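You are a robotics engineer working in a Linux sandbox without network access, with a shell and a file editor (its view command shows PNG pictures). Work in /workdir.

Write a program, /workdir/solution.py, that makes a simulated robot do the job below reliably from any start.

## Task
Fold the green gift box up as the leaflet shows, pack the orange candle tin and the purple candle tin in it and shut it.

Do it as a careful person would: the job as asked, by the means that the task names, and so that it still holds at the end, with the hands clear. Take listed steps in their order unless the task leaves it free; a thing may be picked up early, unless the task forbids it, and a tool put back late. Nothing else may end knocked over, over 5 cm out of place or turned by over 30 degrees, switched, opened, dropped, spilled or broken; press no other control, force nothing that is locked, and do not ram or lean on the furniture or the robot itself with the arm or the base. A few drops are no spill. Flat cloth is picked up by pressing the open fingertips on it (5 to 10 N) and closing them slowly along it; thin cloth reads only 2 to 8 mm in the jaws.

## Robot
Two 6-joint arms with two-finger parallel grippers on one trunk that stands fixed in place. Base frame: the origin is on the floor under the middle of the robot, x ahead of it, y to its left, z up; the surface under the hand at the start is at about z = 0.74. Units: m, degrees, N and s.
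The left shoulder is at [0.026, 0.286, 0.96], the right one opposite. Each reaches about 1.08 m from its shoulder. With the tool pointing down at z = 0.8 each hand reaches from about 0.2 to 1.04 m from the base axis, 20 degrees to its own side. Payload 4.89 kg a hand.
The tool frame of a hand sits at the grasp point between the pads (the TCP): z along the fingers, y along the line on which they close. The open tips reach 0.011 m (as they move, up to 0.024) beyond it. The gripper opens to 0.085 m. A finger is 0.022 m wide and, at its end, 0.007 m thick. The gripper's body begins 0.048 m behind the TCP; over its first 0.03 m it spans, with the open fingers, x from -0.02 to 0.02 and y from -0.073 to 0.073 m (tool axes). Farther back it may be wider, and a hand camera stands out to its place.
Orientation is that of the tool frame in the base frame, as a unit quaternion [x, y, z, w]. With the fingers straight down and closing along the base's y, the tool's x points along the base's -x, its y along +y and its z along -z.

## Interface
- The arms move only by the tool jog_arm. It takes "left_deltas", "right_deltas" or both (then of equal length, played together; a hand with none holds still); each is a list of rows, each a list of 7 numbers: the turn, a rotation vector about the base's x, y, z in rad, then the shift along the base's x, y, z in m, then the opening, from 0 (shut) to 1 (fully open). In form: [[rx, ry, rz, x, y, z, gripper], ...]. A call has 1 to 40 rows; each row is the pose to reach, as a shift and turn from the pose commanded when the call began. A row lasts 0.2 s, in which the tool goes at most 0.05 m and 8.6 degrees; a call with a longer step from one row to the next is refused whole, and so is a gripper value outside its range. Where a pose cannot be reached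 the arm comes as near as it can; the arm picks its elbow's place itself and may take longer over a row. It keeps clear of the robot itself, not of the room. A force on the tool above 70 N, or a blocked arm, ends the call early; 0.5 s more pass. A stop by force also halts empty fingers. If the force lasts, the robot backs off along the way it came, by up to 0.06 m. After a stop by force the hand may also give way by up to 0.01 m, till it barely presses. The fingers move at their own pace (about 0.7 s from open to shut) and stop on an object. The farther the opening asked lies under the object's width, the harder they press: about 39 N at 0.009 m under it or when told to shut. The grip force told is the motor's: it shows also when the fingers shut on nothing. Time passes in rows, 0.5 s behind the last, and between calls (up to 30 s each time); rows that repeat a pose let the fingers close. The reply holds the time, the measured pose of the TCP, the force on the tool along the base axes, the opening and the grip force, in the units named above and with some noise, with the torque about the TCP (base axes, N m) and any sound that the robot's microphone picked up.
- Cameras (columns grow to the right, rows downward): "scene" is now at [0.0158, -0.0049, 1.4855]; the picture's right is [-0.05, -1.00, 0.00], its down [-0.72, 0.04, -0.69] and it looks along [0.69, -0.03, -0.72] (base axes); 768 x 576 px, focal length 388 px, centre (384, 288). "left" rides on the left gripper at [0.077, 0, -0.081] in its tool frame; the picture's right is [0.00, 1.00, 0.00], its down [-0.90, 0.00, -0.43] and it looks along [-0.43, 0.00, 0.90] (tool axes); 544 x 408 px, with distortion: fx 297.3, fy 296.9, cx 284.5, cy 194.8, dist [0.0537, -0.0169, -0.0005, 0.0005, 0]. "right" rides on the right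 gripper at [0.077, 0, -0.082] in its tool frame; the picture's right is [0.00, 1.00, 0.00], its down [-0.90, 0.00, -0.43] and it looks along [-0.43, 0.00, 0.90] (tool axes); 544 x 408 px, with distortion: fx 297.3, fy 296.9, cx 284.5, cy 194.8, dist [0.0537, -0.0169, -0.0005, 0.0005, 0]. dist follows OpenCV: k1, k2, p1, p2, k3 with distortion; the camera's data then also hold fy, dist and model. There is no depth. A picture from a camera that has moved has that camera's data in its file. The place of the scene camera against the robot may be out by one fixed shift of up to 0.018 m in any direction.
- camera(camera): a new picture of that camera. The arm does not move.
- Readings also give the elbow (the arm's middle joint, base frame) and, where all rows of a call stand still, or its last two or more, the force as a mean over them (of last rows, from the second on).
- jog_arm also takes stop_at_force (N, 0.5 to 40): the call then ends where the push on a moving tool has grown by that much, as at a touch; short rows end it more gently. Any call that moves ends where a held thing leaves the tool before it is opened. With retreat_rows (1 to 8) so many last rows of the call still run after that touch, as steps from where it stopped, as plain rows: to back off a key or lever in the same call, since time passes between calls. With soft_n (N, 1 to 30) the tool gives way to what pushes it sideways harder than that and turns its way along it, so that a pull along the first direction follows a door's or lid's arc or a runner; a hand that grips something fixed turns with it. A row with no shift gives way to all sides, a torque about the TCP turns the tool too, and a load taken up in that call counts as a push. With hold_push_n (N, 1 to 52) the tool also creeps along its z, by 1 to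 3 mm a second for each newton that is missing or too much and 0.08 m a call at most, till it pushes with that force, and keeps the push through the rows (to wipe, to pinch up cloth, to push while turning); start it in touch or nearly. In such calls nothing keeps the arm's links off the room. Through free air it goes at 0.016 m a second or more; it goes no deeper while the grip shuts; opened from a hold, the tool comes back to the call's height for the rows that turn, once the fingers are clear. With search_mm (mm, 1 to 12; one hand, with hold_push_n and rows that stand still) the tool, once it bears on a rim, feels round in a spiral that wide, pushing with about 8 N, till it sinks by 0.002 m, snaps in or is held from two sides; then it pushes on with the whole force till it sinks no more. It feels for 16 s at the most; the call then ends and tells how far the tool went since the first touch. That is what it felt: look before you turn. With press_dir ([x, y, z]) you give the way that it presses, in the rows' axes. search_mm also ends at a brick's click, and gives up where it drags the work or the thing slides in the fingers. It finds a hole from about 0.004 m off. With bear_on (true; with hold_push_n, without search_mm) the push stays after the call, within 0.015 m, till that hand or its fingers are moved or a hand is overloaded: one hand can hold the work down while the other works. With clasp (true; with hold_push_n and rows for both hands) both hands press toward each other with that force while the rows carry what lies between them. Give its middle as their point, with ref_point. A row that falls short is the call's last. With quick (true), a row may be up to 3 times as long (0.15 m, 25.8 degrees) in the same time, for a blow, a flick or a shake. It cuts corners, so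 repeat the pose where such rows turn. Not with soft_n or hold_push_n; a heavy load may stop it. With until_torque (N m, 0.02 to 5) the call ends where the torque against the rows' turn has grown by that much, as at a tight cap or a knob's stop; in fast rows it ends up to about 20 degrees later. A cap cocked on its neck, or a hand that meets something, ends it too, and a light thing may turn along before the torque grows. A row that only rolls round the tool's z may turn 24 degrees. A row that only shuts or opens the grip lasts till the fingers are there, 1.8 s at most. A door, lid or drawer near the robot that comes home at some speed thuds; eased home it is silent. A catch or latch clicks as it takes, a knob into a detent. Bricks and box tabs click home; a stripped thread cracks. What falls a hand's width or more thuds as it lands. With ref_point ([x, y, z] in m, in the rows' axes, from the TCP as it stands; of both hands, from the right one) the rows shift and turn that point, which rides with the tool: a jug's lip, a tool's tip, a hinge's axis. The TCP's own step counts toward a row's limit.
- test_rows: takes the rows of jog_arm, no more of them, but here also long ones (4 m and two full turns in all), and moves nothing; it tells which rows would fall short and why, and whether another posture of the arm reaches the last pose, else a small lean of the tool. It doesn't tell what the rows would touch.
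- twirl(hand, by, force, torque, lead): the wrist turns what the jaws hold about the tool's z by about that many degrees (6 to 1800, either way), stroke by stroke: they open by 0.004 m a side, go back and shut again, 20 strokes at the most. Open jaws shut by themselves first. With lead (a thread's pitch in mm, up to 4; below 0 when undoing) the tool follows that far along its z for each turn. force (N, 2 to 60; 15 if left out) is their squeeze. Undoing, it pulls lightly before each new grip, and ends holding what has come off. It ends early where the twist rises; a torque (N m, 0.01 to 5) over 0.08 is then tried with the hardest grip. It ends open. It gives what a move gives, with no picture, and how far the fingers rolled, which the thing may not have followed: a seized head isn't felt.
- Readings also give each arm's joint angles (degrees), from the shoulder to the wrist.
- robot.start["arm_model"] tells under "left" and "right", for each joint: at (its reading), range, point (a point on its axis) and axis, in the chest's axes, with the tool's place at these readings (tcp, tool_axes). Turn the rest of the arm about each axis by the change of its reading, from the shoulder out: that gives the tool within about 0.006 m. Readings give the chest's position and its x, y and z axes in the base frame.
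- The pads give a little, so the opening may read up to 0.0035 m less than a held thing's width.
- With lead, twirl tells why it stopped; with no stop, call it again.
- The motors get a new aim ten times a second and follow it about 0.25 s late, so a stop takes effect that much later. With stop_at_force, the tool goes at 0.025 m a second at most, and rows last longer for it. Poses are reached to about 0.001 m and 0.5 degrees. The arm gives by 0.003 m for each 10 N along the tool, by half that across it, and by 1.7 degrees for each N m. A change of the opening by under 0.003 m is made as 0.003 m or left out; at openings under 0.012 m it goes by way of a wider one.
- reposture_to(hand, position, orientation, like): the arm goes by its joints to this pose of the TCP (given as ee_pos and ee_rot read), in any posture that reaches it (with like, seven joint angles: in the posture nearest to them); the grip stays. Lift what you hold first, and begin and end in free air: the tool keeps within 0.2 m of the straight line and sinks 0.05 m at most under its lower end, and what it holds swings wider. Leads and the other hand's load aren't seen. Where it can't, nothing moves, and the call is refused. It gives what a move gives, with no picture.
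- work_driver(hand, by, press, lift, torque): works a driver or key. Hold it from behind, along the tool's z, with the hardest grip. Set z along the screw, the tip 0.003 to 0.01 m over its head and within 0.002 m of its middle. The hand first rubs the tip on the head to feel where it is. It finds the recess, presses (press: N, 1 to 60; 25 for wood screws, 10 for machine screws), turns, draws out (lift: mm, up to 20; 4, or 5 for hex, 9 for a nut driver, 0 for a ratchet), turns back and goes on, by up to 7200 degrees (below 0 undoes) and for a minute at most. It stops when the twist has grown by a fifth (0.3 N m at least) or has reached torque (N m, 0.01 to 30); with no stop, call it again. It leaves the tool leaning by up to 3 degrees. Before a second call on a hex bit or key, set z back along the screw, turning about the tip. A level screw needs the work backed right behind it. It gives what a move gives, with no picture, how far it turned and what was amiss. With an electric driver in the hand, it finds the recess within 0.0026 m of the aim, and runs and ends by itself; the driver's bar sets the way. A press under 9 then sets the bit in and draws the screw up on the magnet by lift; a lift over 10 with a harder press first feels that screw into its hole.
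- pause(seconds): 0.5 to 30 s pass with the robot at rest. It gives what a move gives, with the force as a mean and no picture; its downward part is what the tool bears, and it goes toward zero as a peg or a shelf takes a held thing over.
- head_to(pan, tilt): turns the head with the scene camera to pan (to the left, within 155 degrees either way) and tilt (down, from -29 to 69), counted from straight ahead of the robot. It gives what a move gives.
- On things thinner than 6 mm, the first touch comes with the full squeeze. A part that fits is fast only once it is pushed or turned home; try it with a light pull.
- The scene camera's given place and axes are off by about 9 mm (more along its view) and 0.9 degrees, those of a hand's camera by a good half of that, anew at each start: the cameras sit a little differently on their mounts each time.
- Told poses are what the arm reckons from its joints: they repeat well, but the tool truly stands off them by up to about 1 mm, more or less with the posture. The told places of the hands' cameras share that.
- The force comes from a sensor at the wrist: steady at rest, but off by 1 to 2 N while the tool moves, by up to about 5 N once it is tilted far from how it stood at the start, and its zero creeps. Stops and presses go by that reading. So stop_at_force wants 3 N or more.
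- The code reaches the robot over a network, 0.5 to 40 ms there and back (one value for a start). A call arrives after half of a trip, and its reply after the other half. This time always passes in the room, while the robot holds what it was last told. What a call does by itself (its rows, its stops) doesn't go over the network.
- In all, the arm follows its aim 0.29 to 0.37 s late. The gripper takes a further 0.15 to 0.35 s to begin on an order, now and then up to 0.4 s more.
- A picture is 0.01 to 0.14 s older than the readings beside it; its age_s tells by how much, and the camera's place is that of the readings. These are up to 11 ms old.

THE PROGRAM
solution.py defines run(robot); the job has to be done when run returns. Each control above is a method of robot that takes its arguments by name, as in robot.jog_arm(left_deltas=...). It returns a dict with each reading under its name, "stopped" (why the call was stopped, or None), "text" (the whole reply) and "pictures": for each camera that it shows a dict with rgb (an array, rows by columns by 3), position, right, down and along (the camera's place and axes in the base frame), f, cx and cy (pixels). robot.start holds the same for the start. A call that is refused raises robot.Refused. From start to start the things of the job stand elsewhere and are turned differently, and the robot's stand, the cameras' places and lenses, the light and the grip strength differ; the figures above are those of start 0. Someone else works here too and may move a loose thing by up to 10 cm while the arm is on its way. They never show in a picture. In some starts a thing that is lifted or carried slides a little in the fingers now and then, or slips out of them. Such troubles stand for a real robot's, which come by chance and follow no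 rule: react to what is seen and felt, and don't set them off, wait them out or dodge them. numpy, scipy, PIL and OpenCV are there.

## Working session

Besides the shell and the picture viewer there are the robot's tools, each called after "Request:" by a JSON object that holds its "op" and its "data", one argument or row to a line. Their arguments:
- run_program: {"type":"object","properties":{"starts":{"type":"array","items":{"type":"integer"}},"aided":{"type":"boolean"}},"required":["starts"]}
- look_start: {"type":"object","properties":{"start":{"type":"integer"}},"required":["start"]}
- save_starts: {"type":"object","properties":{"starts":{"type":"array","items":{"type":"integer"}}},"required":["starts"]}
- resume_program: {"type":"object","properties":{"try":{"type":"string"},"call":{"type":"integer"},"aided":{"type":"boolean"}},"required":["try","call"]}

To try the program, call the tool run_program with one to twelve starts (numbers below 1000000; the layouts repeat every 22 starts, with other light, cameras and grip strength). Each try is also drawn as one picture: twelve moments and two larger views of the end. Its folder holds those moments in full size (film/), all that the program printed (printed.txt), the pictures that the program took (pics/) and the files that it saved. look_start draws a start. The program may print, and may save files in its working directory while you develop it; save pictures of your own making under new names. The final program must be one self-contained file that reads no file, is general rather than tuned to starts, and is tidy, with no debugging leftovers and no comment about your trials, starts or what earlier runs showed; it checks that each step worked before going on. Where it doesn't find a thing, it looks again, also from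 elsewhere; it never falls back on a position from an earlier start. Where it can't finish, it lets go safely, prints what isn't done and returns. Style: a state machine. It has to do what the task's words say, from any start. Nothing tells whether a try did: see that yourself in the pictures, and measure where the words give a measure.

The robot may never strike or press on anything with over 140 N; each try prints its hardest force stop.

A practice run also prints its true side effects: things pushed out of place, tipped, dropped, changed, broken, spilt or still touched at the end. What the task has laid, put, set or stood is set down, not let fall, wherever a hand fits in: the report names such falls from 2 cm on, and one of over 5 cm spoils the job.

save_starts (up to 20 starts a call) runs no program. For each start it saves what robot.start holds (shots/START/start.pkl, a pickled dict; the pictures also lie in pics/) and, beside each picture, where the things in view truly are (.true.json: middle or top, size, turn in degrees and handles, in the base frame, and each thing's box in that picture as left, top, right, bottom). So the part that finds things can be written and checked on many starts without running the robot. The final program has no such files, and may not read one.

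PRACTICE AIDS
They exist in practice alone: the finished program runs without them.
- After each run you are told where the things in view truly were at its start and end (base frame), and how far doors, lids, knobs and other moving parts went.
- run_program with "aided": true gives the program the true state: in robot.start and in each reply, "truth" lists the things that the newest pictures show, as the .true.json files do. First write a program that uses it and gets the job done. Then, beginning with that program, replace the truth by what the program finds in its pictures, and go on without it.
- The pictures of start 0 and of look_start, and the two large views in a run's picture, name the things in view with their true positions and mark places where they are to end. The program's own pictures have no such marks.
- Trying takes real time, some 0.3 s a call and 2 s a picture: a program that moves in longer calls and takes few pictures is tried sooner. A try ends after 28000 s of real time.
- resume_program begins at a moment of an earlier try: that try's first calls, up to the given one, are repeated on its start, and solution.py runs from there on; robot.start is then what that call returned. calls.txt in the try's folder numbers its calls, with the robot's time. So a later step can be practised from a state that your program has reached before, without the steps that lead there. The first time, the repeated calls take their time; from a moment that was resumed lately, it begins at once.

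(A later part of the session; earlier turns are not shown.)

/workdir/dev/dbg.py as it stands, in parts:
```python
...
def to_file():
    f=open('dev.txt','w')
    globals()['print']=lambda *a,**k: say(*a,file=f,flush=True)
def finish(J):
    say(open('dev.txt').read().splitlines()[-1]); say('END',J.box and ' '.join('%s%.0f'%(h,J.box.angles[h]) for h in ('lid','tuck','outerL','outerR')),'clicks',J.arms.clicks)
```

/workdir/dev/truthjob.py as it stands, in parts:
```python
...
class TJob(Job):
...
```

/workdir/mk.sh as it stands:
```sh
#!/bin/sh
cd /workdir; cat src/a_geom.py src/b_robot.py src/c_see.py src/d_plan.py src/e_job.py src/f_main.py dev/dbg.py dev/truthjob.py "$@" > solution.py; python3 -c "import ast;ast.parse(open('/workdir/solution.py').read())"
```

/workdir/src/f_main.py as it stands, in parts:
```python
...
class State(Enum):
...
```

Request:
{"op": "run_program", "data": {
  "starts": [440,442,444,446,447,448]
}}

```text
start 440: the program ran to its end; ended at 770 s after 394 calls; force stops 0; side effects: none; picture: runs/062_start440/film.png
truly, at the start (base frame, m): green gift box middle [0.752, -0.037, 0.741], turned -53.0 degrees; candle tin middle [0.816, 0.269, 0.751], turned -140.0 degrees; green gift box inside top [0.755, -0.035, 0.743], turned -53.0 degrees; candle tin middle [0.738, -0.296, 0.751], turned -2.0 degrees; green gift box right front ear middle [0.748, -0.176, 0.741], turned to -0.0 degrees (shut 90.0, open 0.0); green gift box left inner wall middle [0.635, 0.119, 0.741], turned to 0.0 degrees (shut 90.0, open 0.0); green gift box right inner wall middle [0.868, -0.193, 0.741], turned to 0.0 degrees (shut 90.0, open 0.0); green gift box right wall top middle [0.847, -0.164, 0.741], turned to 0.0 degrees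 (shut 90.0, open 0.0); green gift box left wall top middle [0.656, 0.09, 0.741], turned to 0.0 degrees (shut 90.0, open 0.0); green gift box right outer wall middle [0.825, -0.135, 0.741], turned to -0.0 degrees (shut 90.0, open 0.0); new cartridge middle [0.773, -0.585, 0.774], turned -90.0 degrees; green gift box left back ear middle [0.755, 0.102, 0.741], turned to 0.0 degrees (shut 90.0, open 0.0); green gift box left outer wall middle [0.679, 0.061, 0.741], turned to -0.0 degrees (shut 90.0, open 0.0); green gift box front wall middle [0.682, -0.089, 0.741], turned to 0.0 degrees (shut 90.0, open 0.0); dome nut middle [0.675, -0.605, 0.758], turned -90.0 degrees; green gift box left lid wing middle [0.83, 0.148, 0.741], turned to 0.0 degrees (shut 90.0, open 0.0)
truly, at the end (base frame, m): green gift box right wall top middle [0.63, -0.095, 0.808], turned to 90.4 degrees (shut 90.0, open 0.0); green gift box right outer wall middle [0.629, -0.098, 0.775], turned to 89.6 degrees (shut 90.0, open 0.0); green gift box left wall top middle [0.671, 0.07, 0.808], turned to 94.5 degrees (shut 90.0, open 0.0); green gift box right lid wing middle [0.633, -0.088, 0.781], turned to 89.1 degrees (shut 90.0, open 0.0); green gift box right inner wall middle [0.631, -0.092, 0.776], turned to 88.9 degrees (shut 90.0, open 0.0); green gift box left outer wall middle [0.671, 0.073, 0.775], turned to 89.6 degrees (shut 90.0, open 0.0); green gift box left lid wing middle [0.67, 0.063, 0.782], turned to 88.5 degrees (shut 90.0, open 0.0); green gift box left inner wall middle [0.67, 0.067, 0.775], turned to 85.5 degrees (shut 90.0, open 0.0); green gift box lid middle [0.65, -0.013, 0.806], turned to 91.4 degrees (shut 90.0, open 0.0); dome nut middle [0.675, -0.605, 0.758],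 turned -90.0 degrees
truly, parts that move: green gift box right front ear turns from 90 (shut) to 0 (open) degrees: -0 at the start, -22.1 to 140.1 on the way, 89.5 at the end; green gift box left inner wall turns from 90 (shut) to 0 (open) degrees: 0 at the start, -1 to 109.2 on the way, 85.5 at the end; green gift box right inner wall turns from 90 (shut) to 0 (open) degrees: 0 at the start, -1.1 to 101.2 on the way, 88.9 at the end; green gift box right wall top turns from 90 (shut) to 0 (open) degrees: 0 at the start, -1 to 97.8 on the way, 90.4 at the end; green gift box left wall top turns from 90 (shut) to 0 (open) degrees: 0 at the start, -0.9 to 99.2 on the way, 94.5 at the end; green gift box right outer wall turns from 90 (shut) to 0 (open) degrees: -0 at the start, -0.4 to 90 on the way, 89.6 at the end; green gift box left back ear turns from 90 (shut) to 0 (open) degrees: 0 at the start, -0.7 to 148.2 on the way, 89.5 at the end; green gift box left outer wall turns from 90 (shut) to 0 (open) degrees: -0 at the start, -0.2 to 90.4 on the way, 89.6 at the end
The box is folded, packed and shut.

start 442: the program ran to its end; ended at 844 s after 418 calls; force stops 0; side effects: none; picture: runs/062_start442/film.png
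truly, at the start (base frame, m): green gift box middle [0.822, 0.108, 0.741], turned 41.0 degrees; candle tin middle [0.776, 0.449, 0.751], turned 50.0 degrees; green gift box inside top [0.819, 0.111, 0.743], turned 41.0 degrees; candle tin middle [0.706, -0.179, 0.751], turned 64.0 degrees; green gift box left inner wall middle [0.675, -0.02, 0.741], turned to 0.0 degrees (shut 90.0, open 0.0); green gift box left wall top middle [0.702, 0.004, 0.741], turned to 0.0 degrees (shut 90.0, open 0.0); green gift box left front ear middle [0.796, -0.028, 0.741], turned to -0.0 degrees (shut 90.0, open 0.0); green gift box left outer wall middle [0.73, 0.028, 0.741], turned to -0.0 degrees (shut 90.0, open 0.0); green gift box tuck flap middle [0.653, 0.301, 0.741], turned to -0.0 degrees (shut 90.0, open 0.0); green gift box left back ear middle [0.683, 0.102, 0.741], turned to 0.0 degrees (shut 90.0, open 0.0); green gift box lid middle [0.707, 0.239, 0.741], turned to -0.0 degrees (shut 90.0, open 0.0); green gift box right lid wing middle [0.784, 0.306, 0.741], turned to 0.0 degrees (shut 90.0, open 0.0); green gift box left lid wing middle [0.631, 0.172, 0.741], turned to 0.0 degrees (shut 90.0, open 0.0); green gift box front wall middle [0.879, 0.043, 0.741], turned to 0.0 degrees (shut 90.0, open 0.0); green gift box back wall middle [0.764, 0.174, 0.741], turned to -0.0 degrees (shut 90.0, open 0.0)
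truly, at the end (base frame, m): green gift box right wall top middle [0.664, -0.088, 0.809], turned to 88.5 degrees (shut 90.0, open 0.0); green gift box left wall top middle [0.668, 0.082, 0.808], turned to 94.3 degrees (shut 90.0, open 0.0); green gift box right outer wall middle [0.664, -0.092, 0.775], turned to 89.6 degrees (shut 90.0, open 0.0); green gift box right lid wing middle [0.666, -0.08, 0.781], turned to 89.1 degrees (shut 90.0, open 0.0); green gift box right inner wall middle [0.664, -0.084, 0.776], turned to 90.8 degrees (shut 90.0, open 0.0); green gift box left outer wall middle [0.668, 0.085, 0.775], turned to 89.6 degrees (shut 90.0, open 0.0); dome nut middle [0.675, -0.555, 0.758], turned -90.0 degrees; green gift box left lid wing middle [0.669, 0.075, 0.781], turned to 88.1 degrees (shut 90.0, open 0.0); green gift box left inner wall middle [0.668, 0.079, 0.775], turned to 86.0 degrees (shut 90.0, open 0.0); new cartridge middle [0.773, -0.535, 0.774], turned -90.0 degrees
truly, parts that move: green gift box left inner wall turns from 90 (shut) to 0 (open) degrees: 0 at the start, -1.2 to 104.4 on the way, 86 at the end; green gift box left wall top turns from 90 (shut) to 0 (open) degrees: 0 at the start, -1.1 to 99.2 on the way, 94.3 at the end; green gift box left front ear turns from 90 (shut) to 0 (open) degrees: -0 at the start, -21.3 to 139.7 on the way, 89.5 at the end; green gift box left outer wall turns from 90 (shut) to 0 (open) degrees: -0 at the start, -0.8 to 90.3 on the way, 89.6 at the end; green gift box tuck flap turns from 90 (shut) to 0 (open) degrees: -0 at the start, -0.7 to 101.8 on the way, 88.2 at the end; green gift box left back ear turns from 90 (shut) to 0 (open) degrees: 0 at the start, -0.4 to 147 on the way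, 89.5 at the end; green gift box lid turns from 90 (shut) to 0 (open) degrees: -0 at the start, -0.7 to 91.4 on the way, 91.4 at the end; green gift box right lid wing turns from 90 (shut) to 0 (open) degrees: 0 at the start, -1.5 to 144 on the way, 89.1 at the end
The box is folded, packed and shut.

start 444: the program ran to its end; ended at 752 s after 382 calls; force stops 0; side effects: none; picture: runs/062_start444/film.png
truly, at the start (base frame, m): green gift box middle [0.767, -0.001, 0.741], turned -67.0 degrees; candle tin middle [0.948, 0.247, 0.751], turned -170.0 degrees; green gift box inside top [0.771, 0.0, 0.743], turned -67.0 degrees; candle tin middle [0.82, -0.33, 0.751], turned 98.0 degrees; green gift box left inner wall middle [0.691, 0.178, 0.741], turned to 0.0 degrees (shut 90.0, open 0.0); green gift box left wall top middle [0.705, 0.145, 0.741], turned to 0.0 degrees (shut 90.0, open 0.0); green gift box left outer wall middle [0.72, 0.111, 0.741], turned to -0.0 degrees (shut 90.0, open 0.0); green gift box left front ear middle [0.646, 0.065, 0.741], turned to -0.0 degrees (shut 90.0, open 0.0); green gift box left back ear middle [0.804, 0.132, 0.741], turned to 0.0 degrees (shut 90.0, open 0.0); green gift box left lid wing middle [0.887, 0.16, 0.741], turned to 0.0 degrees (shut 90.0, open 0.0); dome nut middle [0.675, -0.655, 0.758], turned -90.0 degrees; green gift box front wall middle [0.687, -0.036, 0.741], turned to 0.0 degrees (shut 90.0, open 0.0); green gift box back wall middle [0.848, 0.033, 0.741], turned to -0.0 degrees (shut 90.0, open 0.0); green gift box lid middle [0.927, 0.067, 0.741], turned to -0.0 degrees (shut 90.0, open 0.0); new cartridge middle [0.773, -0.635, 0.774], turned -90.0 degrees
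truly, at the end (base frame, m): green gift box right wall top middle [0.668, -0.087, 0.809], turned to 90.0 degrees (shut 90.0, open 0.0); green gift box left wall top middle [0.668, 0.083, 0.808], turned to 94.7 degrees (shut 90.0, open 0.0); green gift box right outer wall middle [0.668, -0.09, 0.775], turned to 89.6 degrees (shut 90.0, open 0.0); green gift box right lid wing middle [0.669, -0.079, 0.781], turned to 89.1 degrees (shut 90.0, open 0.0); green gift box left outer wall middle [0.668, 0.087, 0.775], turned to 89.6 degrees (shut 90.0, open 0.0); green gift box right inner wall middle [0.668, -0.083, 0.776], turned to 89.3 degrees (shut 90.0, open 0.0); green gift box left lid wing middle [0.669, 0.076, 0.781], turned to 88.1 degrees (shut 90.0, open 0.0); green gift box left inner wall middle [0.668, 0.08, 0.775], turned to 85.6 degrees (shut 90.0, open 0.0)
truly, parts that move: green gift box left inner wall turns from 90 (shut) to 0 (open) degrees: 0 at the start, -1.2 to 108.6 on the way, 85.6 at the end; green gift box left wall top turns from 90 (shut) to 0 (open) degrees: 0 at the start, -1.1 to 99.4 on the way, 94.7 at the end; green gift box left outer wall turns from 90 (shut) to 0 (open) degrees: -0 at the start, -0.8 to 90.3 on the way, 89.6 at the end; green gift box left front ear turns from 90 (shut) to 0 (open) degrees: -0 at the start, -22.5 to 140.3 on the way, 89.5 at the end; green gift box left back ear turns from 90 (shut) to 0 (open) degrees: 0 at the start, -0.1 to 148.9 on the way, 89.5 at the end; green gift box left lid wing turns from 90 (shut) to 0 (open) degrees: 0 at the start, -1.5 to 143.6 on the way, 88.1 at the end; green gift box front wall turns from 90 (shut) to 0 (open) degrees: 0 at the start, 0 to 146.2 on the way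, 89.3 at the end; green gift box back wall turns from 90 (shut) to 0 (open) degrees: -0 at the start, -0.2 to 134.7 on the way, 91.1 at the end
The box is folded, packed and shut.

start 446: the program ran to its end; ended at 1094 s after 513 calls; force stops 0; side effects: none; picture: runs/062_start446/film.png
truly, at the start (base frame, m): green gift box middle [0.715, 0.026, 0.741], turned -71.0 degrees; candle tin middle [0.765, 0.252, 0.751], turned 174.0 degrees; green gift box inside top [0.718, 0.027, 0.743], turned -71.0 degrees; candle tin middle [0.813, -0.293, 0.751], turned -166.0 degrees; green gift box right front ear middle [0.668, -0.105, 0.741], turned to -0.0 degrees (shut 90.0, open 0.0); green gift box right inner wall middle [0.777, -0.159, 0.741], turned to 0.0 degrees (shut 90.0, open 0.0); green gift box right wall top middle [0.766, -0.125, 0.741], turned to 0.0 degrees (shut 90.0, open 0.0); green gift box right outer wall middle [0.754, -0.09, 0.741], turned to -0.0 degrees (shut 90.0, open 0.0); green gift box front wall middle [0.632, -0.002, 0.741], turned to 0.0 degrees (shut 90.0, open 0.0); green gift box left inner wall middle [0.652, 0.211, 0.741], turned to 0.0 degrees (shut 90.0, open 0.0); green gift box right back ear middle [0.831, -0.05, 0.741], turned to 0.0 degrees (shut 90.0, open 0.0); green gift box left wall top middle [0.664, 0.176, 0.741], turned to 0.0 degrees (shut 90.0, open 0.0); green gift box left front ear middle [0.598, 0.101, 0.741], turned to -0.0 degrees (shut 90.0, open 0.0); green gift box left outer wall middle [0.675, 0.141, 0.741], turned to -0.0 degrees (shut 90.0, open 0.0); green gift box back wall middle [0.798, 0.054, 0.741], turned to -0.0 degrees (shut 90.0, open 0.0); green gift box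 left back ear middle [0.761, 0.156, 0.741], turned to 0.0 degrees (shut 90.0, open 0.0)
truly, at the end (base frame, m): green gift box middle [0.706, -0.016, 0.741], turned -84.0 degrees; candle tin middle [0.709, 0.033, 0.754], turned 174.0 degrees; green gift box inside top [0.71, -0.016, 0.743], turned -84.0 degrees; candle tin middle [0.691, -0.031, 0.754], turned -136.0 degrees; green gift box right lid wing middle [0.71, -0.094, 0.817], turned to 88.4 degrees (shut 90.0, open 0.0); green gift box tuck flap middle [0.643, -0.023, 0.86], turned to 46.9 degrees (shut 90.0, open 0.0); green gift box right wall top middle [0.715, -0.101, 0.809], turned to 89.1 degrees (shut 90.0, open 0.0); green gift box left lid wing middle [0.693, 0.06, 0.817], turned to 88.4 degrees (shut 90.0, open 0.0); green gift box left wall top middle [0.697, 0.068, 0.808], turned to 93.2 degrees (shut 90.0, open 0.0); green gift box right outer wall middle [0.716, -0.104, 0.775], turned to 89.6 degrees (shut 90.0, open 0.0); green gift box right inner wall middle [0.715, -0.097, 0.776], turned to 90.3 degrees (shut 90.0, open 0.0); green gift box left outer wall middle [0.696, 0.072, 0.775], turned to 89.6 degrees (shut 90.0, open 0.0); green gift box lid middle [0.715, -0.015, 0.838], turned to 54.8 degrees (shut 90.0, open 0.0); dome nut middle [0.675, -0.605, 0.758], turned -90.0 degrees
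truly, parts that move: green gift box right front ear turns from 90 (shut) to 0 (open) degrees: -0 at the start, -22 to 138.9 on the way, 89.5 at the end; green gift box right inner wall turns from 90 (shut) to 0 (open) degrees: 0 at the start, -1.2 to 100 on the way, 90.3 at the end; green gift box right wall top turns from 90 (shut) to 0 (open) degrees: 0 at the start, -1.1 to 96.2 on the way, 89.1 at the end; green gift box right outer wall turns from 90 (shut) to 0 (open) degrees: -0 at the start, -0.9 to 90.2 on the way, 89.6 at the end; green gift box front wall turns from 90 (shut) to 0 (open) degrees: 0 at the start, 0 to 146 on the way, 90.7 at the end; green gift box left inner wall turns from 90 (shut) to 0 (open) degrees: 0 at the start, -1.1 to 107.9 on the way, 86.2 at the end; green gift box right back ear turns from 90 (shut) to 0 (open) degrees: 0 at the start, -0.7 to 147.2 on the way, 89.5 at the end; green gift box left wall top turns from 90 (shut) to 0 (open) degrees: 0 at the start, -0.9 to 99.4 on the way, 93.2 at the end
While shutting the lid: a hand did not get where it was sent.
Not done: shutting the lid.

start 447: the program ran to its end; ended at 753 s after 367 calls; force stops 0; side effects: none; picture: runs/062_start447/film.png
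truly, at the start (base frame, m): green gift box middle [0.754, -0.033, 0.741], turned -95.0 degrees; candle tin middle [0.741, 0.274, 0.751], turned 100.0 degrees; green gift box inside top [0.758, -0.033, 0.743], turned -95.0 degrees; candle tin middle [0.908, -0.251, 0.751], turned -47.0 degrees; green gift box left front ear middle [0.679, 0.084, 0.741], turned to -0.0 degrees (shut 90.0, open 0.0); green gift box left inner wall middle [0.773, 0.161, 0.741], turned to 0.0 degrees (shut 90.0, open 0.0); green gift box left wall top middle [0.769, 0.125, 0.741], turned to 0.0 degrees (shut 90.0, open 0.0); green gift box left outer wall middle [0.766, 0.089, 0.741], turned to -0.0 degrees (shut 90.0, open 0.0); green gift box right front ear middle [0.658, -0.133, 0.741], turned to -0.0 degrees (shut 90.0, open 0.0); green gift box right inner wall middle [0.736, -0.227, 0.741], turned to 0.0 degrees (shut 90.0, open 0.0); green gift box right wall top middle [0.739, -0.191, 0.741], turned to 0.0 degrees (shut 90.0, open 0.0); green gift box right outer wall middle [0.742, -0.154, 0.741], turned to -0.0 degrees (shut 90.0, open 0.0); green gift box front wall middle [0.667, -0.024, 0.741], turned to 0.0 degrees (shut 90.0, open 0.0); green gift box left back ear middle [0.85, 0.067, 0.741], turned to 0.0 degrees (shut 90.0, open 0.0); green gift box right back ear middle [0.829, -0.149, 0.741], turned to 0.0 degrees (shut 90.0, open 0.0); green gift box back wall middle [0.841, -0.041, 0.741], turned to -0.0 degrees (shut 90.0, open 0.0)
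truly, at the end (base frame, m): green gift box right wall top middle [0.629, -0.091, 0.808], turned to 91.1 degrees (shut 90.0, open 0.0); green gift box left wall top middle [0.665, 0.075, 0.808], turned to 94.6 degrees (shut 90.0, open 0.0); green gift box right outer wall middle [0.628, -0.095, 0.775], turned to 89.6 degrees (shut 90.0, open 0.0); green gift box right lid wing middle [0.632, -0.084, 0.781], turned to 89.1 degrees (shut 90.0, open 0.0); green gift box right inner wall middle [0.63, -0.088, 0.775], turned to 88.3 degrees (shut 90.0, open 0.0); green gift box left outer wall middle [0.666, 0.078, 0.775], turned to 89.6 degrees (shut 90.0, open 0.0); green gift box left lid wing middle [0.665, 0.068, 0.782], turned to 88.1 degrees (shut 90.0, open 0.0); green gift box left inner wall middle [0.664, 0.072, 0.775], turned to 85.7 degrees (shut 90.0, open 0.0); green gift box lid middle [0.647, -0.008, 0.806], turned to 91.4 degrees (shut 90.0, open 0.0); dome nut middle [0.675, -0.605, 0.758], turned -90.0 degrees
truly, parts that move: green gift box left front ear turns from 90 (shut) to 0 (open) degrees: -0 at the start, -20.8 to 139.9 on the way, 89.5 at the end; green gift box left inner wall turns from 90 (shut) to 0 (open) degrees: 0 at the start, -1.1 to 99.4 on the way, 85.7 at the end; green gift box left wall top turns from 90 (shut) to 0 (open) degrees: 0 at the start, -1 to 99.4 on the way, 94.6 at the end; green gift box left outer wall turns from 90 (shut) to 0 (open) degrees: -0 at the start, -0.6 to 90.4 on the way, 89.6 at the end; green gift box right front ear turns from 90 (shut) to 0 (open) degrees: -0 at the start, -20.8 to 139.2 on the way, 89.5 at the end; green gift box right inner wall turns from 90 (shut) to 0 (open) degrees: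 0 at the start, -1.1 to 99.6 on the way, 88.3 at the end; green gift box right wall top turns from 90 (shut) to 0 (open) degrees: 0 at the start, -1 to 96.5 on the way, 91.1 at the end; green gift box right outer wall turns from 90 (shut) to 0 (open) degrees: -0 at the start, -0.4 to 90.1 on the way, 89.6 at the end
The box is folded, packed and shut.

start 448: the program ran to its end; ended at 745 s after 377 calls; force stops 0; side effects: none; picture: runs/062_start448/film.png
truly, at the start (base frame, m): green gift box middle [0.739, 0.098, 0.741], turned -103.0 degrees; candle tin middle [0.82, 0.366, 0.751], turned 85.0 degrees; green gift box inside top [0.743, 0.097, 0.743], turned -103.0 degrees; candle tin middle [0.905, -0.12, 0.751], turned 124.0 degrees; green gift box left front ear middle [0.679, 0.223, 0.741], turned to -0.0 degrees (shut 90.0, open 0.0); green gift box right inner wall middle [0.696, -0.093, 0.741], turned to 0.0 degrees (shut 90.0, open 0.0); green gift box left inner wall middle [0.781, 0.288, 0.741], turned to 0.0 degrees (shut 90.0, open 0.0); green gift box left wall top middle [0.773, 0.253, 0.741], turned to 0.0 degrees (shut 90.0, open 0.0); green gift box right wall top middle [0.704, -0.057, 0.741], turned to 0.0 degrees (shut 90.0, open 0.0); green gift box right front ear middle [0.631, 0.01, 0.741], turned to -0.0 degrees (shut 90.0, open 0.0); green gift box left outer wall middle [0.765, 0.217, 0.741], turned to -0.0 degrees (shut 90.0, open 0.0); green gift box front wall middle [0.654, 0.117, 0.741], turned to 0.0 degrees (shut 90.0, open 0.0); green gift box right outer wall middle [0.712, -0.021, 0.741], turned to -0.0 degrees (shut 90.0, open 0.0); green gift box right back ear middle [0.799, -0.027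, 0.741], turned to 0.0 degrees (shut 90.0, open 0.0); green gift box left back ear middle [0.847, 0.185, 0.741], turned to 0.0 degrees (shut 90.0, open 0.0)
truly, at the end (base frame, m): green gift box right wall top middle [0.667, -0.09, 0.809], turned to 88.4 degrees (shut 90.0, open 0.0); green gift box left wall top middle [0.669, 0.081, 0.809], turned to 89.6 degrees (shut 90.0, open 0.0); green gift box right outer wall middle [0.667, -0.093, 0.775], turned to 89.6 degrees (shut 90.0, open 0.0); green gift box right lid wing middle [0.669, -0.082, 0.781], turned to 89.1 degrees (shut 90.0, open 0.0); green gift box right inner wall middle [0.667, -0.086, 0.776], turned to 91.0 degrees (shut 90.0, open 0.0); green gift box left outer wall middle [0.669, 0.084, 0.775], turned to 89.6 degrees (shut 90.0, open 0.0); green gift box left lid wing middle [0.67, 0.073, 0.781], turned to 89.1 degrees (shut 90.0, open 0.0); green gift box left inner wall middle [0.669, 0.077, 0.776], turned to 89.7 degrees (shut 90.0, open 0.0); dome nut middle [0.675, -0.605, 0.758], turned -90.0 degrees; green gift box lid middle [0.668, -0.005, 0.806], turned to 91.4 degrees (shut 90.0, open 0.0)
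truly, parts that move: green gift box left front ear turns from 90 (shut) to 0 (open) degrees: -0 at the start, -21.3 to 139.9 on the way, 89.5 at the end; green gift box right inner wall turns from 90 (shut) to 0 (open) degrees: 0 at the start, -1.2 to 107.8 on the way, 91 at the end; green gift box left inner wall turns from 90 (shut) to 0 (open) degrees: 0 at the start, -1.2 to 106.9 on the way, 89.7 at the end; green gift box left wall top turns from 90 (shut) to 0 (open) degrees: 0 at the start, -1.1 to 99.4 on the way, 89.6 at the end; green gift box right wall top turns from 90 (shut) to 0 (open) degrees: 0 at the start, -1.2 to 98 on the way, 88.4 at the end; green gift box right front ear turns from 90 (shut) to 0 (open) degrees: -0 at the start, -21.3 to 140.4 on the way, 89.5 at the end; green gift box left outer wall turns from 90 (shut) to 0 (open) degrees: -0 at the start, -0.7 to 90.3 on the way, 89.6 at the end; green gift box front wall turns from 90 (shut) to 0 (open) degrees: 0 at the start, 0 to 145.8 on the way, 89.3 at the end
The box is folded, packed and shut.
```

```bash
cd /workdir; cmp solution.py dev/final_v1.py && echo same; ls runs/062_start446 runs/062_start446/film; cat runs/062_start446/printed.txt; tail -150 runs/062_start446/calls.txt | cut -c1-170
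```

```text
same
runs/062_start446:
calls.txt
film
film.png
pics
printed.txt
solution.py

runs/062_start446/film:
00_0s.png
01_99s.png
02_186s.png
03_359s.png
04_504s.png
05_592s.png
06_692s.png
07_807s.png
08_869s.png
09_975s.png
10_1032s.png
11_1094s.png
While shutting the lid: a hand did not get where it was sent.
Not done: shutting the lid.
364 705.3 s jog_arm
365 710.4 s jog_arm
366 711.9 s jog_arm
367 720.5 s jog_arm
368 722.3 s jog_arm
369 723.9 s jog_arm
370 739.4 s pause
371 742.9 s jog_arm
372 743.9 s jog_arm
373 745.4 s jog_arm
374 747.6 s jog_arm
375 750.5 s jog_arm
376 750.5 s camera
377 750.6 s camera
378 750.7 s camera
379 754.7 s jog_arm
380 754.7 s camera
381 754.8 s camera
382 754.9 s camera
383 756.4 s jog_arm
384 758.9 s jog_arm
385 762.9 s jog_arm
386 764.3 s jog_arm
387 772.9 s jog_arm
388 779.1 s jog_arm
389 780.6 s jog_arm
390 796.2 s pause
391 798.8 s jog_arm
392 799.7 s jog_arm
393 800.6 s jog_arm
394 801.4 s jog_arm
395 803.8 s jog_arm
396 806.6 s jog_arm
397 806.6 s camera
398 806.8 s camera
399 806.8 s camera
400 810.9 s jog_arm
401 810.9 s camera
402 811.0 s camera
403 811.0 s camera
404 812.6 s jog_arm
405 814.4 s jog_arm
406 816.9 s jog_arm
407 817.7 s jog_arm
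408 818.9 s jog_arm
409 828.2 s jog_arm
410 835.2 s jog_arm
411 836.7 s jog_arm
412 852.2 s pause
413 854.9 s jog_arm
414 855.7 s jog_arm
415 856.6 s jog_arm
416 857.4 s jog_arm
417 859.9 s jog_arm
418 862.5 s jog_arm
419 864.2 s jog_arm
420 864.2 s camera
421 864.3 s camera
422 864.4 s camera
423 868.6 s jog_arm
424 868.6 s camera
425 868.7 s camera
426 868.7 s camera
427 870.2 s jog_arm
428 872.7 s jog_arm
429 875.1 s jog_arm
430 876.0 s jog_arm
431 877.4 s jog_arm
432 886.6 s jog_arm
433 892.9 s jog_arm
434 894.4 s jog_arm
435 909.9 s pause
436 912.5 s jog_arm
437 913.4 s jog_arm
438 914.2 s jog_arm
439 915.1 s jog_arm
440 917.7 s jog_arm
441 920.4 s jog_arm
442 920.4 s camera
443 920.5 s camera
444 920.6 s camera
445 924.8 s jog_arm
446 924.8 s camera
447 924.9 s camera
448 925.0 s camera
449 926.5 s jog_arm
450 928.4 s jog_arm
451 930.8 s jog_arm
452 931.6 s jog_arm
453 932.9 s jog_arm
454 941.5 s jog_arm
455 947.8 s jog_arm
456 949.2 s jog_arm
457 964.7 s pause
458 967.4 s jog_arm
459 968.3 s jog_arm
460 969.1 s jog_arm
461 969.9 s jog_arm
462 972.6 s jog_arm
463 975.2 s jog_arm
464 975.2 s camera
465 975.3 s camera
466 975.4 s camera
467 979.5 s jog_arm
468 979.5 s camera
469 979.6 s camera
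470 979.7 s camera
471 981.2 s jog_arm
472 983.0 s jog_arm
473 986.4 s jog_arm
474 988.1 s jog_arm
475 989.5 s jog_arm
476 998.8 s jog_arm
477 1005.0 s jog_arm
478 1006.5 s jog_arm
479 1022.0 s pause
480 1024.6 s jog_arm
481 1025.5 s jog_arm
482 1026.3 s jog_arm
483 1027.2 s jog_arm
484 1029.8 s jog_arm
485 1032.5 s jog_arm
486 1032.5 s camera
487 1032.6 s camera
488 1032.6 s camera
489 1036.8 s jog_arm
490 1036.8 s camera
491 1036.9 s camera
492 1036.9 s camera
493 1039.5 s jog_arm
494 1041.9 s jog_arm
495 1044.4 s jog_arm
496 1045.2 s jog_arm
497 1046.4 s jog_arm
498 1055.1 s jog_arm
499 1061.5 s jog_arm
500 1063.0 s jog_arm
501 1078.5 s pause
502 1081.1 s jog_arm
503 1082.1 s jog_arm
504 1082.9 s jog_arm
505 1083.7 s jog_arm
506 1086.4 s jog_arm
507 1089.0 s jog_arm
508 1089.9 s jog_arm
509 1089.9 s camera
510 1090.0 s camera
511 1090.0 s camera
512 1092.7 s jog_arm
513 1093.7 s jog_arm
```

View /workdir/runs/062_start446/film.png

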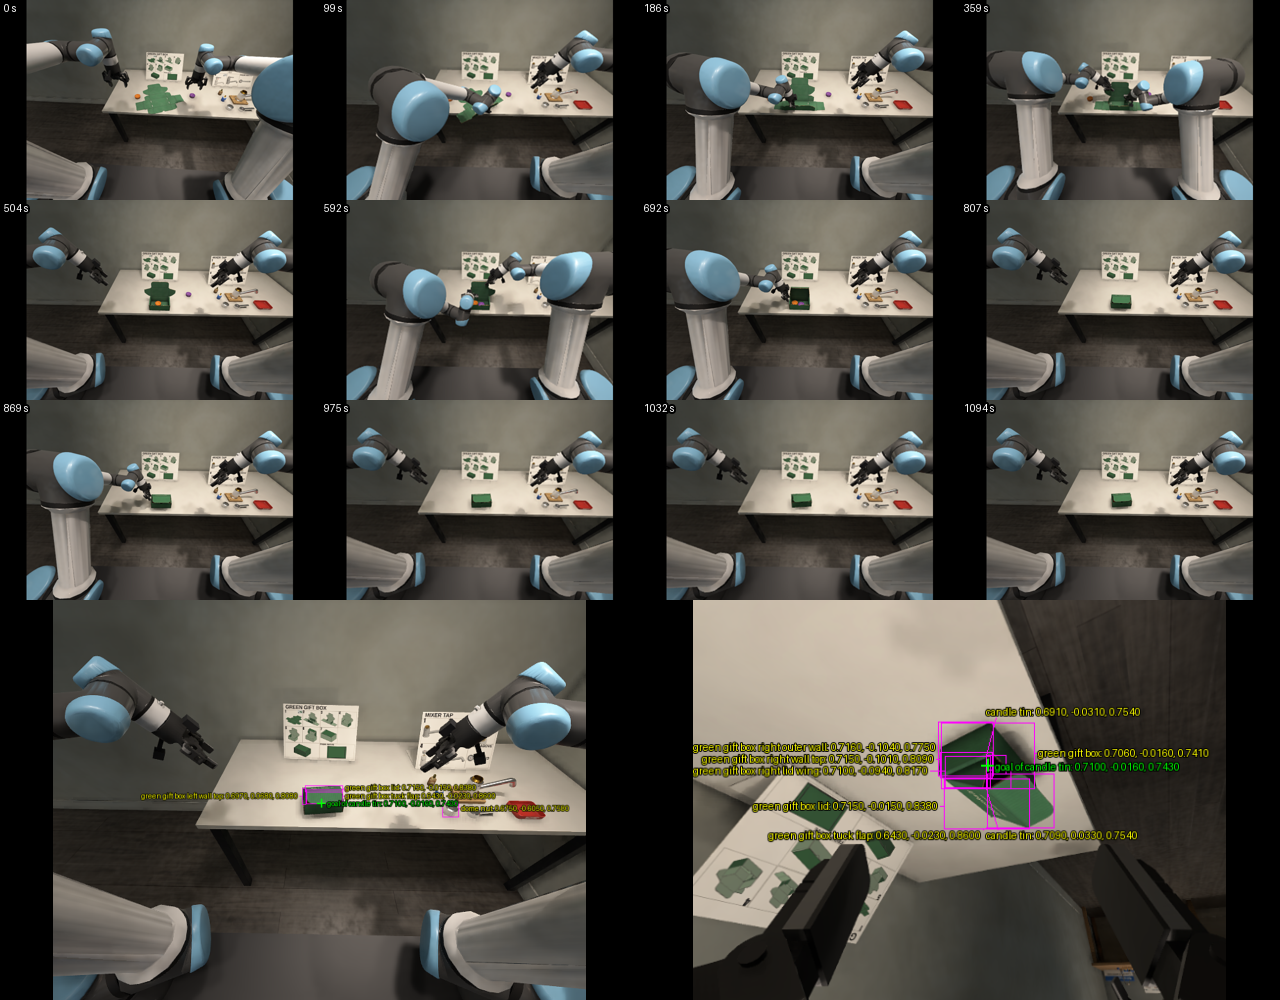

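```bash
cd /workdir; sed -n 325,372p runs/062_start446/calls.txt | tr '\n' ';'; ls runs/062_start446/pics | grep png | tail -48 | tr '\n' ' '; cat dev/mont.py dev/mkresume.py dev/r_res.py dev/k1.py; for s in 440 447 442 444 448; do echo; tail -34 runs/062_start$s/calls.txt | awk '{printf "%s:%s:%s ",$1,$2,substr($4,1,1)}'; done
```

```text
325 643.2 s jog_arm;326 645.5 s jog_arm;327 645.5 s camera;328 645.5 s camera;329 645.6 s camera;330 649.2 s jog_arm;331 649.2 s camera;332 649.3 s camera;333 649.3 s camera;334 650.8 s jog_arm;335 652.7 s jog_arm;336 655.2 s jog_arm;337 655.2 s camera;338 655.3 s camera;339 655.4 s camera;340 657.3 s jog_arm;341 658.7 s jog_arm;342 663.2 s jog_arm;343 675.7 s pause;344 677.6 s jog_arm;345 678.8 s jog_arm;346 680.0 s jog_arm;347 681.0 s jog_arm;348 681.8 s jog_arm;349 682.6 s jog_arm;350 685.1 s jog_arm;351 688.7 s jog_arm;352 688.7 s camera;353 688.8 s camera;354 688.8 s camera;355 691.9 s jog_arm;356 691.9 s camera;357 692.0 s camera;358 692.0 s camera;359 693.6 s jog_arm;360 696.2 s jog_arm;361 699.5 s jog_arm;362 700.7 s jog_arm;363 704.5 s jog_arm;364 705.3 s jog_arm;365 710.4 s jog_arm;366 711.9 s jog_arm;367 720.5 s jog_arm;368 722.3 s jog_arm;369 723.9 s jog_arm;370 739.4 s pause;371 742.9 s jog_arm;372 743.9 s jog_arm;370_scene.png 371_left.png 372_right.png 385_scene.png 386_left.png 387_right.png 389_scene.png 390_left.png 391_right.png 410_scene.png 411_left.png 412_right.png 414_scene.png 415_left.png 416_right.png 432_scene.png 433_left.png 434_right.png 436_scene.png 437_left.png 438_right.png 456_scene.png 457_left.png 458_right.png 460_scene.png 461_left.png 462_right.png 479_scene.png 480_left.png 481_right.png 483_scene.png 484_left.png 485_right.png 502_scene.png 503_left.png 504_right.png 506_scene.png 507_left.png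 508_right.png 525_scene.png 526_left.png 527_right.png 529_scene.png 530_left.png 531_right.png 548_scene.png 549_left.png 550_right.png import sys
from PIL import Image, ImageDraw
out=sys.argv[1]; cols=int(sys.argv[2]); sc=float(sys.argv[3]); fs=sys.argv[4:]
ims=[Image.open(f).convert('RGB') for f in fs]
ims=[m.resize((int(m.width*sc),int(m.height*sc)),Image.LANCZOS) for m in ims]
w=max(m.width for m in ims); h=max(m.height for m in ims)
W=Image.new('RGB',(w*cols,h*((len(ims)+cols-1)//cols)))
for i,m in enumerate(ims):
    ImageDraw.Draw(m).text((4,4),fs[i].split('/')[-1],fill=(255,255,0)); W.paste(m,((i%cols)*w,(i//cols)*h))
W.save(out)
"""mkresume.py RUN STATE [k]: writes dev/blob.py with the job's memory at the k-th entry to that state"""
import sys,pickle,zlib,base64,glob
d=glob.glob(f'/workdir/runs/{sys.argv[1]}*')[0]; k=int(sys.argv[3]) if len(sys.argv)>3 else 0
r=[r for r in pickle.load(open(d+'/log.pkl','rb')) if r[0]=='state' and r[1]==sys.argv[2]][k]
open('/workdir/dev/blob.py','w').write(f"import zlib,base64\nBLOB=zlib.decompress(base64.b64decode({base64.b64encode(zlib.compress(r[3]))!r}))\nCALL0={r[2]}\nSTATE0=State.{r[1]}\n")
print(d,r[1],'call',r[2])
def run(robot):
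    to_file(); J=resumed(robot); J.run(STATE0); finish(J)
import sys,pickle; sys.path.insert(0,'/workdir/dev')
from fake import *
globals().update({k:v for k,v in vars(S).items() if not k.startswith('__')})
def load(run,tag,k=0,start=0):
    r=[r for r in pickle.load(open(f'/workdir/runs/{run}/log.pkl','rb')) if r[0]=='state' and r[1]==tag][k]
    J=FJob(Fake(start)); J.events=[]; TJob.restore(J,r[3]); f=J.arms.robot
    for h in HANDS: T,w=J.arms.aim[h]; f.r[h+'_ee_pos']=list(T[:3,3]/1000); f.r[h+'_ee_rot']=list(Rotation.from_matrix(T[:3,:3]).as_quat()); f.r[h+'_grip_width']=max(w,3)/1000
    J.arms.reply=f.r; return J
if __name__=='__main__':
    J=load('059_start5','EARS'); R=J.room; hand='left'; s=-1; pose=J.work_pose
    print(J.box.angles)
    way=carried(J.box,pose)
    for lean in (30,15):
        for G in both_ways(wall_grip(s*40,s*lean,36)):
            print(lean,G[0,0],R.score(hand,[held(b,'front',G) for b in way],skip=('front',)))
            T=J.box.frames['front']@G
            for up in (0,55,100,150,200): print('   ',up,why(R,hand,backed(T,up),45,J.box,other=R.balls('right'),tips=True))
    print(why(R,hand,*J.arms.aim[hand]))

361:699.3:j 362:700.5:j 363:701.5:j 364:703.9:j 365:704.8:j 366:708.2:j 367:708.2:c 368:708.3:c 369:708.4:c 370:711.5:j 371:711.5:c 372:711.7:c 373:711.7:c 374:713.2:j 375:715.6:j 376:718.3:j 377:719.5:j 378:723.2:j 379:724.2:j 380:727.8:j 381:728.6:j 382:737.2:j 383:741.2:j 384:743.0:j 385:758.5:p 386:761.2:j 387:762.2:j 388:764.6:j 389:765.4:j 390:768.2:j 391:769.9:j 392:769.9:c 393:770.0:c 394:770.1:c 
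334:679.5:j 335:681.8:j 336:683.1:j 337:684.0:j 338:684.9:j 339:685.8:j 340:688.3:j 341:691.8:j 342:691.8:c 343:691.9:c 344:692.0:c 345:695.0:j 346:695.0:c 347:695.2:c 348:695.2:c 349:696.8:j 350:698.7:j 351:702.3:j 352:703.5:j 353:707.5:j 354:708.3:j 355:717.0:j 356:723.7:j 357:725.6:j 358:741.1:p 359:743.9:j 360:745.0:j 361:747.5:j 362:748.4:j 363:751.5:j 364:753.2:j 365:753.3:c 366:753.4:c 367:753.4:c 
385:758.7:j 386:771.2:p 387:773.1:j 388:774.6:j 389:776.0:j 390:777.1:j 391:779.6:j 392:780.5:j 393:784.0:j 394:784.0:c 395:784.1:c 396:784.2:c 397:787.2:j 398:787.3:c 399:787.4:c 400:787.5:c 401:789.0:j 402:791.6:j 403:795.2:j 404:797.4:j 405:806.1:j 406:814.7:j 407:815.8:j 408:817.8:j 409:833.3:p 410:836.0:j 411:837.1:j 412:839.6:j 413:840.5:j 414:843.4:j 415:844.2:j 416:844.3:c 417:844.4:c 418:844.5:c 
349:681.0:j 350:682.4:j 351:683.6:j 352:684.5:j 353:685.4:j 354:686.2:j 355:688.6:j 356:692.1:j 357:692.1:c 358:692.2:c 359:692.3:c 360:695.3:j 361:695.3:c 362:695.4:c 363:695.4:c 364:697.0:j 365:698.8:j 366:702.3:j 367:703.5:j 368:712.2:j 369:720.8:j 370:722.2:j 371:724.1:j 372:739.6:p 373:743.1:j 374:744.0:j 375:744.8:j 376:745.7:j 377:748.1:j 378:751.0:j 379:751.8:j 380:751.8:c 381:751.9:c 382:752.0:c 
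344:675.5:j 345:676.9:j 346:678.3:j 347:679.3:j 348:681.7:j 349:682.5:j 350:686.0:j 351:686.0:c 352:686.1:c 353:686.2:c 354:689.2:j 355:689.2:c 356:689.3:c 357:689.4:c 358:690.9:j 359:692.7:j 360:695.3:j 361:696.1:j 362:697.5:j 363:706.1:j 364:714.8:j 365:715.8:j 366:717.9:j 367:733.5:p 368:736.1:j 369:737.0:j 370:737.8:j 371:738.6:j 372:741.0:j 373:743.8:j 374:744.6:j 375:744.6:c 376:744.8:c 377:744.8:c 
```

```bash
cd /workdir; cat > dev/r_verb.py <<'EOF'
def run(robot):
    to_file(); J=TJob(robot); old=J.shut
    def shut():
        J.arms.robot.verbose=True
        if J.arms.robot.n>440: return State.DONE
        return old()
    J.shut=shut; J.run(); finish(J)
EOF
./mk.sh dev/r_verb.py; python3 dev/mont.py /tmp/m.png 3 0.62 runs/062_start446/pics/{389_scene,390_left,391_right,410_scene,411_left,412_right}.png
```

```text
(no output)
```

View /tmp/m.png

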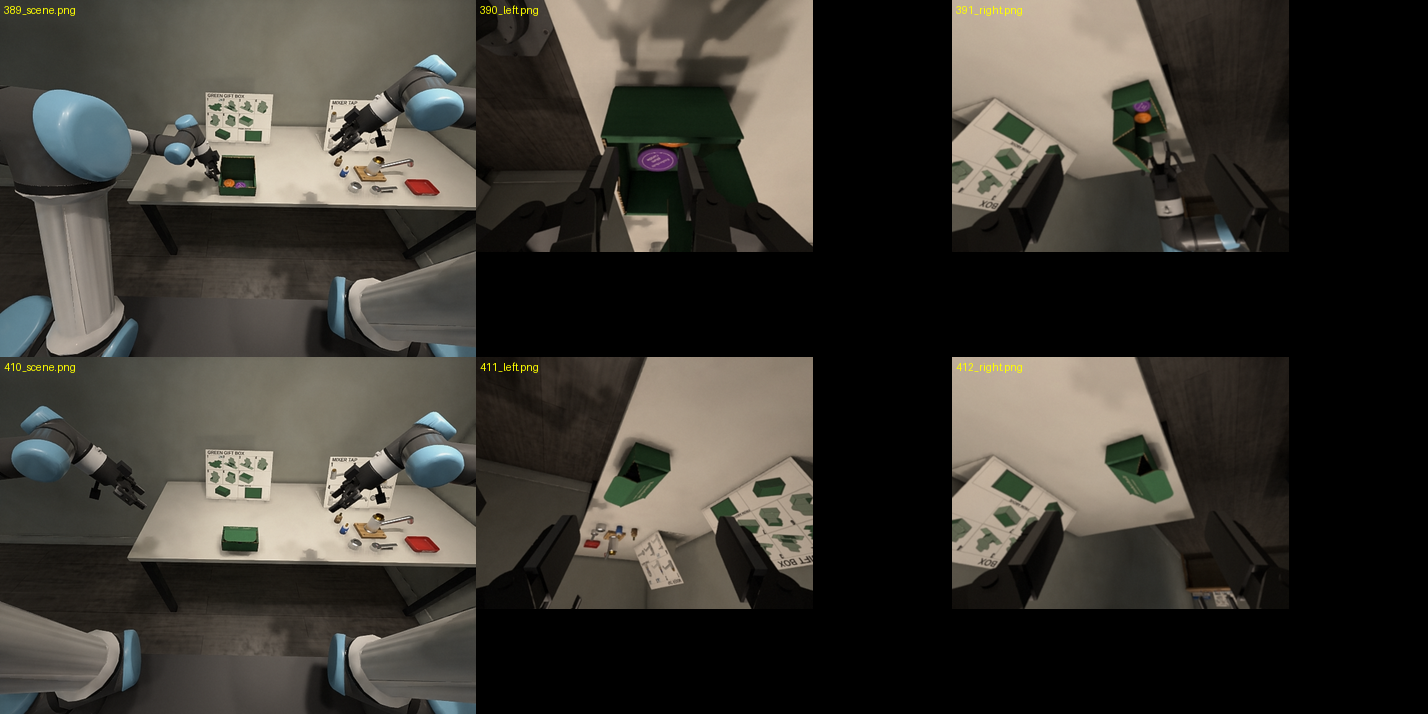

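Request:
{"op": "run_program", "data": {
  "starts": [446,440],
  "aided": true
}}

```text
start 446: the program ran to its end; ended at 754 s after 380 calls; force stops 0; side effects: none; picture: runs/063_start446/film.png
truly, at the start (base frame, m): green gift box middle [0.715, 0.026, 0.741], turned -71.0 degrees; candle tin middle [0.765, 0.252, 0.751], turned 174.0 degrees; green gift box inside top [0.718, 0.027, 0.743], turned -71.0 degrees; candle tin middle [0.813, -0.293, 0.751], turned -166.0 degrees; green gift box right front ear middle [0.668, -0.105, 0.741], turned to -0.0 degrees (shut 90.0, open 0.0); green gift box right inner wall middle [0.777, -0.159, 0.741], turned to 0.0 degrees (shut 90.0, open 0.0); green gift box right wall top middle [0.766, -0.125, 0.741], turned to 0.0 degrees (shut 90.0, open 0.0); green gift box right outer wall middle [0.754, -0.09, 0.741], turned to -0.0 degrees (shut 90.0, open 0.0); green gift box front wall middle [0.632, -0.002, 0.741], turned to 0.0 degrees (shut 90.0, open 0.0); green gift box left inner wall middle [0.652, 0.211, 0.741], turned to 0.0 degrees (shut 90.0, open 0.0); green gift box right back ear middle [0.831, -0.05, 0.741], turned to 0.0 degrees (shut 90.0, open 0.0); green gift box left wall top middle [0.664, 0.176, 0.741], turned to 0.0 degrees (shut 90.0, open 0.0); green gift box left front ear middle [0.598, 0.101, 0.741], turned to -0.0 degrees (shut 90.0, open 0.0); green gift box left outer wall middle [0.675, 0.141, 0.741], turned to -0.0 degrees (shut 90.0, open 0.0); green gift box back wall middle [0.798, 0.054, 0.741], turned to -0.0 degrees (shut 90.0, open 0.0); green gift box left back ear middle [0.761, 0.156, 0.741], turned to 0.0 degrees (shut 90.0, open 0.0)
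truly, at the end (base frame, m): green gift box right wall top middle [0.668, -0.088, 0.808], turned to 90.8 degrees (shut 90.0, open 0.0); green gift box left wall top middle [0.671, 0.082, 0.808], turned to 92.3 degrees (shut 90.0, open 0.0); green gift box right outer wall middle [0.667, -0.091, 0.775], turned to 89.6 degrees (shut 90.0, open 0.0); green gift box right lid wing middle [0.669, -0.08, 0.781], turned to 89.1 degrees (shut 90.0, open 0.0); green gift box left outer wall middle [0.671, 0.086, 0.775], turned to 89.6 degrees (shut 90.0, open 0.0); green gift box right inner wall middle [0.668, -0.084, 0.775], turned to 88.6 degrees (shut 90.0, open 0.0); green gift box left lid wing middle [0.672, 0.075, 0.781], turned to 88.1 degrees (shut 90.0, open 0.0); green gift box left inner wall middle [0.671, 0.079, 0.775], turned to 88.0 degrees (shut 90.0, open 0.0); dome nut middle [0.675, -0.605, 0.758], turned -90.0 degrees
truly, parts that move: green gift box right front ear turns from 90 (shut) to 0 (open) degrees: -0 at the start, -22.8 to 139.1 on the way, 89.5 at the end; green gift box right inner wall turns from 90 (shut) to 0 (open) degrees: 0 at the start, -1.2 to 99.8 on the way, 88.6 at the end; green gift box right wall top turns from 90 (shut) to 0 (open) degrees: 0 at the start, -1 to 97.8 on the way, 90.8 at the end; green gift box right outer wall turns from 90 (shut) to 0 (open) degrees: -0 at the start, -0.7 to 90 on the way, 89.6 at the end; green gift box front wall turns from 90 (shut) to 0 (open) degrees: 0 at the start, 0 to 146.4 on the way, 89.3 at the end; green gift box left inner wall turns from 90 (shut) to 0 (open) degrees: 0 at the start, -1.1 to 100.5 on the way, 88 at the end; green gift box right back ear turns from 90 (shut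) to 0 (open) degrees: 0 at the start, -0.9 to 147.3 on the way, 89.5 at the end; green gift box left wall top turns from 90 (shut) to 0 (open) degrees: 0 at the start, -1 to 99.4 on the way, 92.3 at the end
The box is folded, packed and shut.
END lid88 tuck88 outerL89 outerR89 clicks 4

start 440: the program ran to its end; ended at 798 s after 408 calls; force stops 0; side effects: none; picture: runs/063_start440/film.png
truly, at the start (base frame, m): green gift box middle [0.752, -0.037, 0.741], turned -53.0 degrees; candle tin middle [0.816, 0.269, 0.751], turned -140.0 degrees; green gift box inside top [0.755, -0.035, 0.743], turned -53.0 degrees; candle tin middle [0.738, -0.296, 0.751], turned -2.0 degrees; green gift box right front ear middle [0.748, -0.176, 0.741], turned to -0.0 degrees (shut 90.0, open 0.0); green gift box left inner wall middle [0.635, 0.119, 0.741], turned to 0.0 degrees (shut 90.0, open 0.0); green gift box right inner wall middle [0.868, -0.193, 0.741], turned to 0.0 degrees (shut 90.0, open 0.0); green gift box right wall top middle [0.847, -0.164, 0.741], turned to 0.0 degrees (shut 90.0, open 0.0); green gift box left wall top middle [0.656, 0.09, 0.741], turned to 0.0 degrees (shut 90.0, open 0.0); green gift box right outer wall middle [0.825, -0.135, 0.741], turned to -0.0 degrees (shut 90.0, open 0.0); new cartridge middle [0.773, -0.585, 0.774], turned -90.0 degrees; green gift box left back ear middle [0.755, 0.102, 0.741], turned to 0.0 degrees (shut 90.0, open 0.0); green gift box left outer wall middle [0.679, 0.061, 0.741], turned to -0.0 degrees (shut 90.0, open 0.0); green gift box front wall middle [0.682, -0.089, 0.741], turned to 0.0 degrees (shut 90.0, open 0.0); dome nut middle [0.675, -0.605, 0.758], turned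 -90.0 degrees; green gift box left lid wing middle [0.83, 0.148, 0.741], turned to 0.0 degrees (shut 90.0, open 0.0)
truly, at the end (base frame, m): green gift box right wall top middle [0.652, -0.101, 0.809], turned to 90.4 degrees (shut 90.0, open 0.0); green gift box right outer wall middle [0.651, -0.104, 0.775], turned to 89.6 degrees (shut 90.0, open 0.0); green gift box left wall top middle [0.667, 0.069, 0.808], turned to 93.5 degrees (shut 90.0, open 0.0); green gift box right lid wing middle [0.654, -0.093, 0.783], turned to 89.1 degrees (shut 90.0, open 0.0); green gift box right inner wall middle [0.652, -0.097, 0.776], turned to 89.0 degrees (shut 90.0, open 0.0); green gift box left outer wall middle [0.667, 0.072, 0.775], turned to 89.6 degrees (shut 90.0, open 0.0); green gift box left lid wing middle [0.667, 0.061, 0.783], turned to 89.1 degrees (shut 90.0, open 0.0); green gift box left inner wall middle [0.666, 0.065, 0.775], turned to 85.8 degrees (shut 90.0, open 0.0); green gift box lid middle [0.66, -0.016, 0.808], turned to 90.2 degrees (shut 90.0, open 0.0); dome nut middle [0.675, -0.605, 0.758], turned -90.0 degrees
truly, parts that move: green gift box right front ear turns from 90 (shut) to 0 (open) degrees: -0 at the start, -22.2 to 139.7 on the way, 89.5 at the end; green gift box left inner wall turns from 90 (shut) to 0 (open) degrees: 0 at the start, -1.2 to 108.9 on the way, 85.8 at the end; green gift box right inner wall turns from 90 (shut) to 0 (open) degrees: 0 at the start, -1.2 to 99.5 on the way, 89 at the end; green gift box right wall top turns from 90 (shut) to 0 (open) degrees: 0 at the start, -1.1 to 97.9 on the way, 90.4 at the end; green gift box left wall top turns from 90 (shut) to 0 (open) degrees: 0 at the start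, -1.1 to 99.3 on the way, 93.5 at the end; green gift box right outer wall turns from 90 (shut) to 0 (open) degrees: -0 at the start, -0.8 to 90.1 on the way, 89.6 at the end; green gift box left back ear turns from 90 (shut) to 0 (open) degrees: 0 at the start, -0.2 to 148.2 on the way, 89.5 at the end; green gift box left outer wall turns from 90 (shut) to 0 (open) degrees: -0 at the start, -0.7 to 90.4 on the way, 89.6 at the end
TROUBLE 292 the right hand missed the purple tin pack/take_tin
TROUBLE 402 a hand did not get where it was sent shut/shut/lift_off/move/play
The box is folded, packed and shut.
END lid89 tuck88 outerL90 outerR89 clicks 4
```

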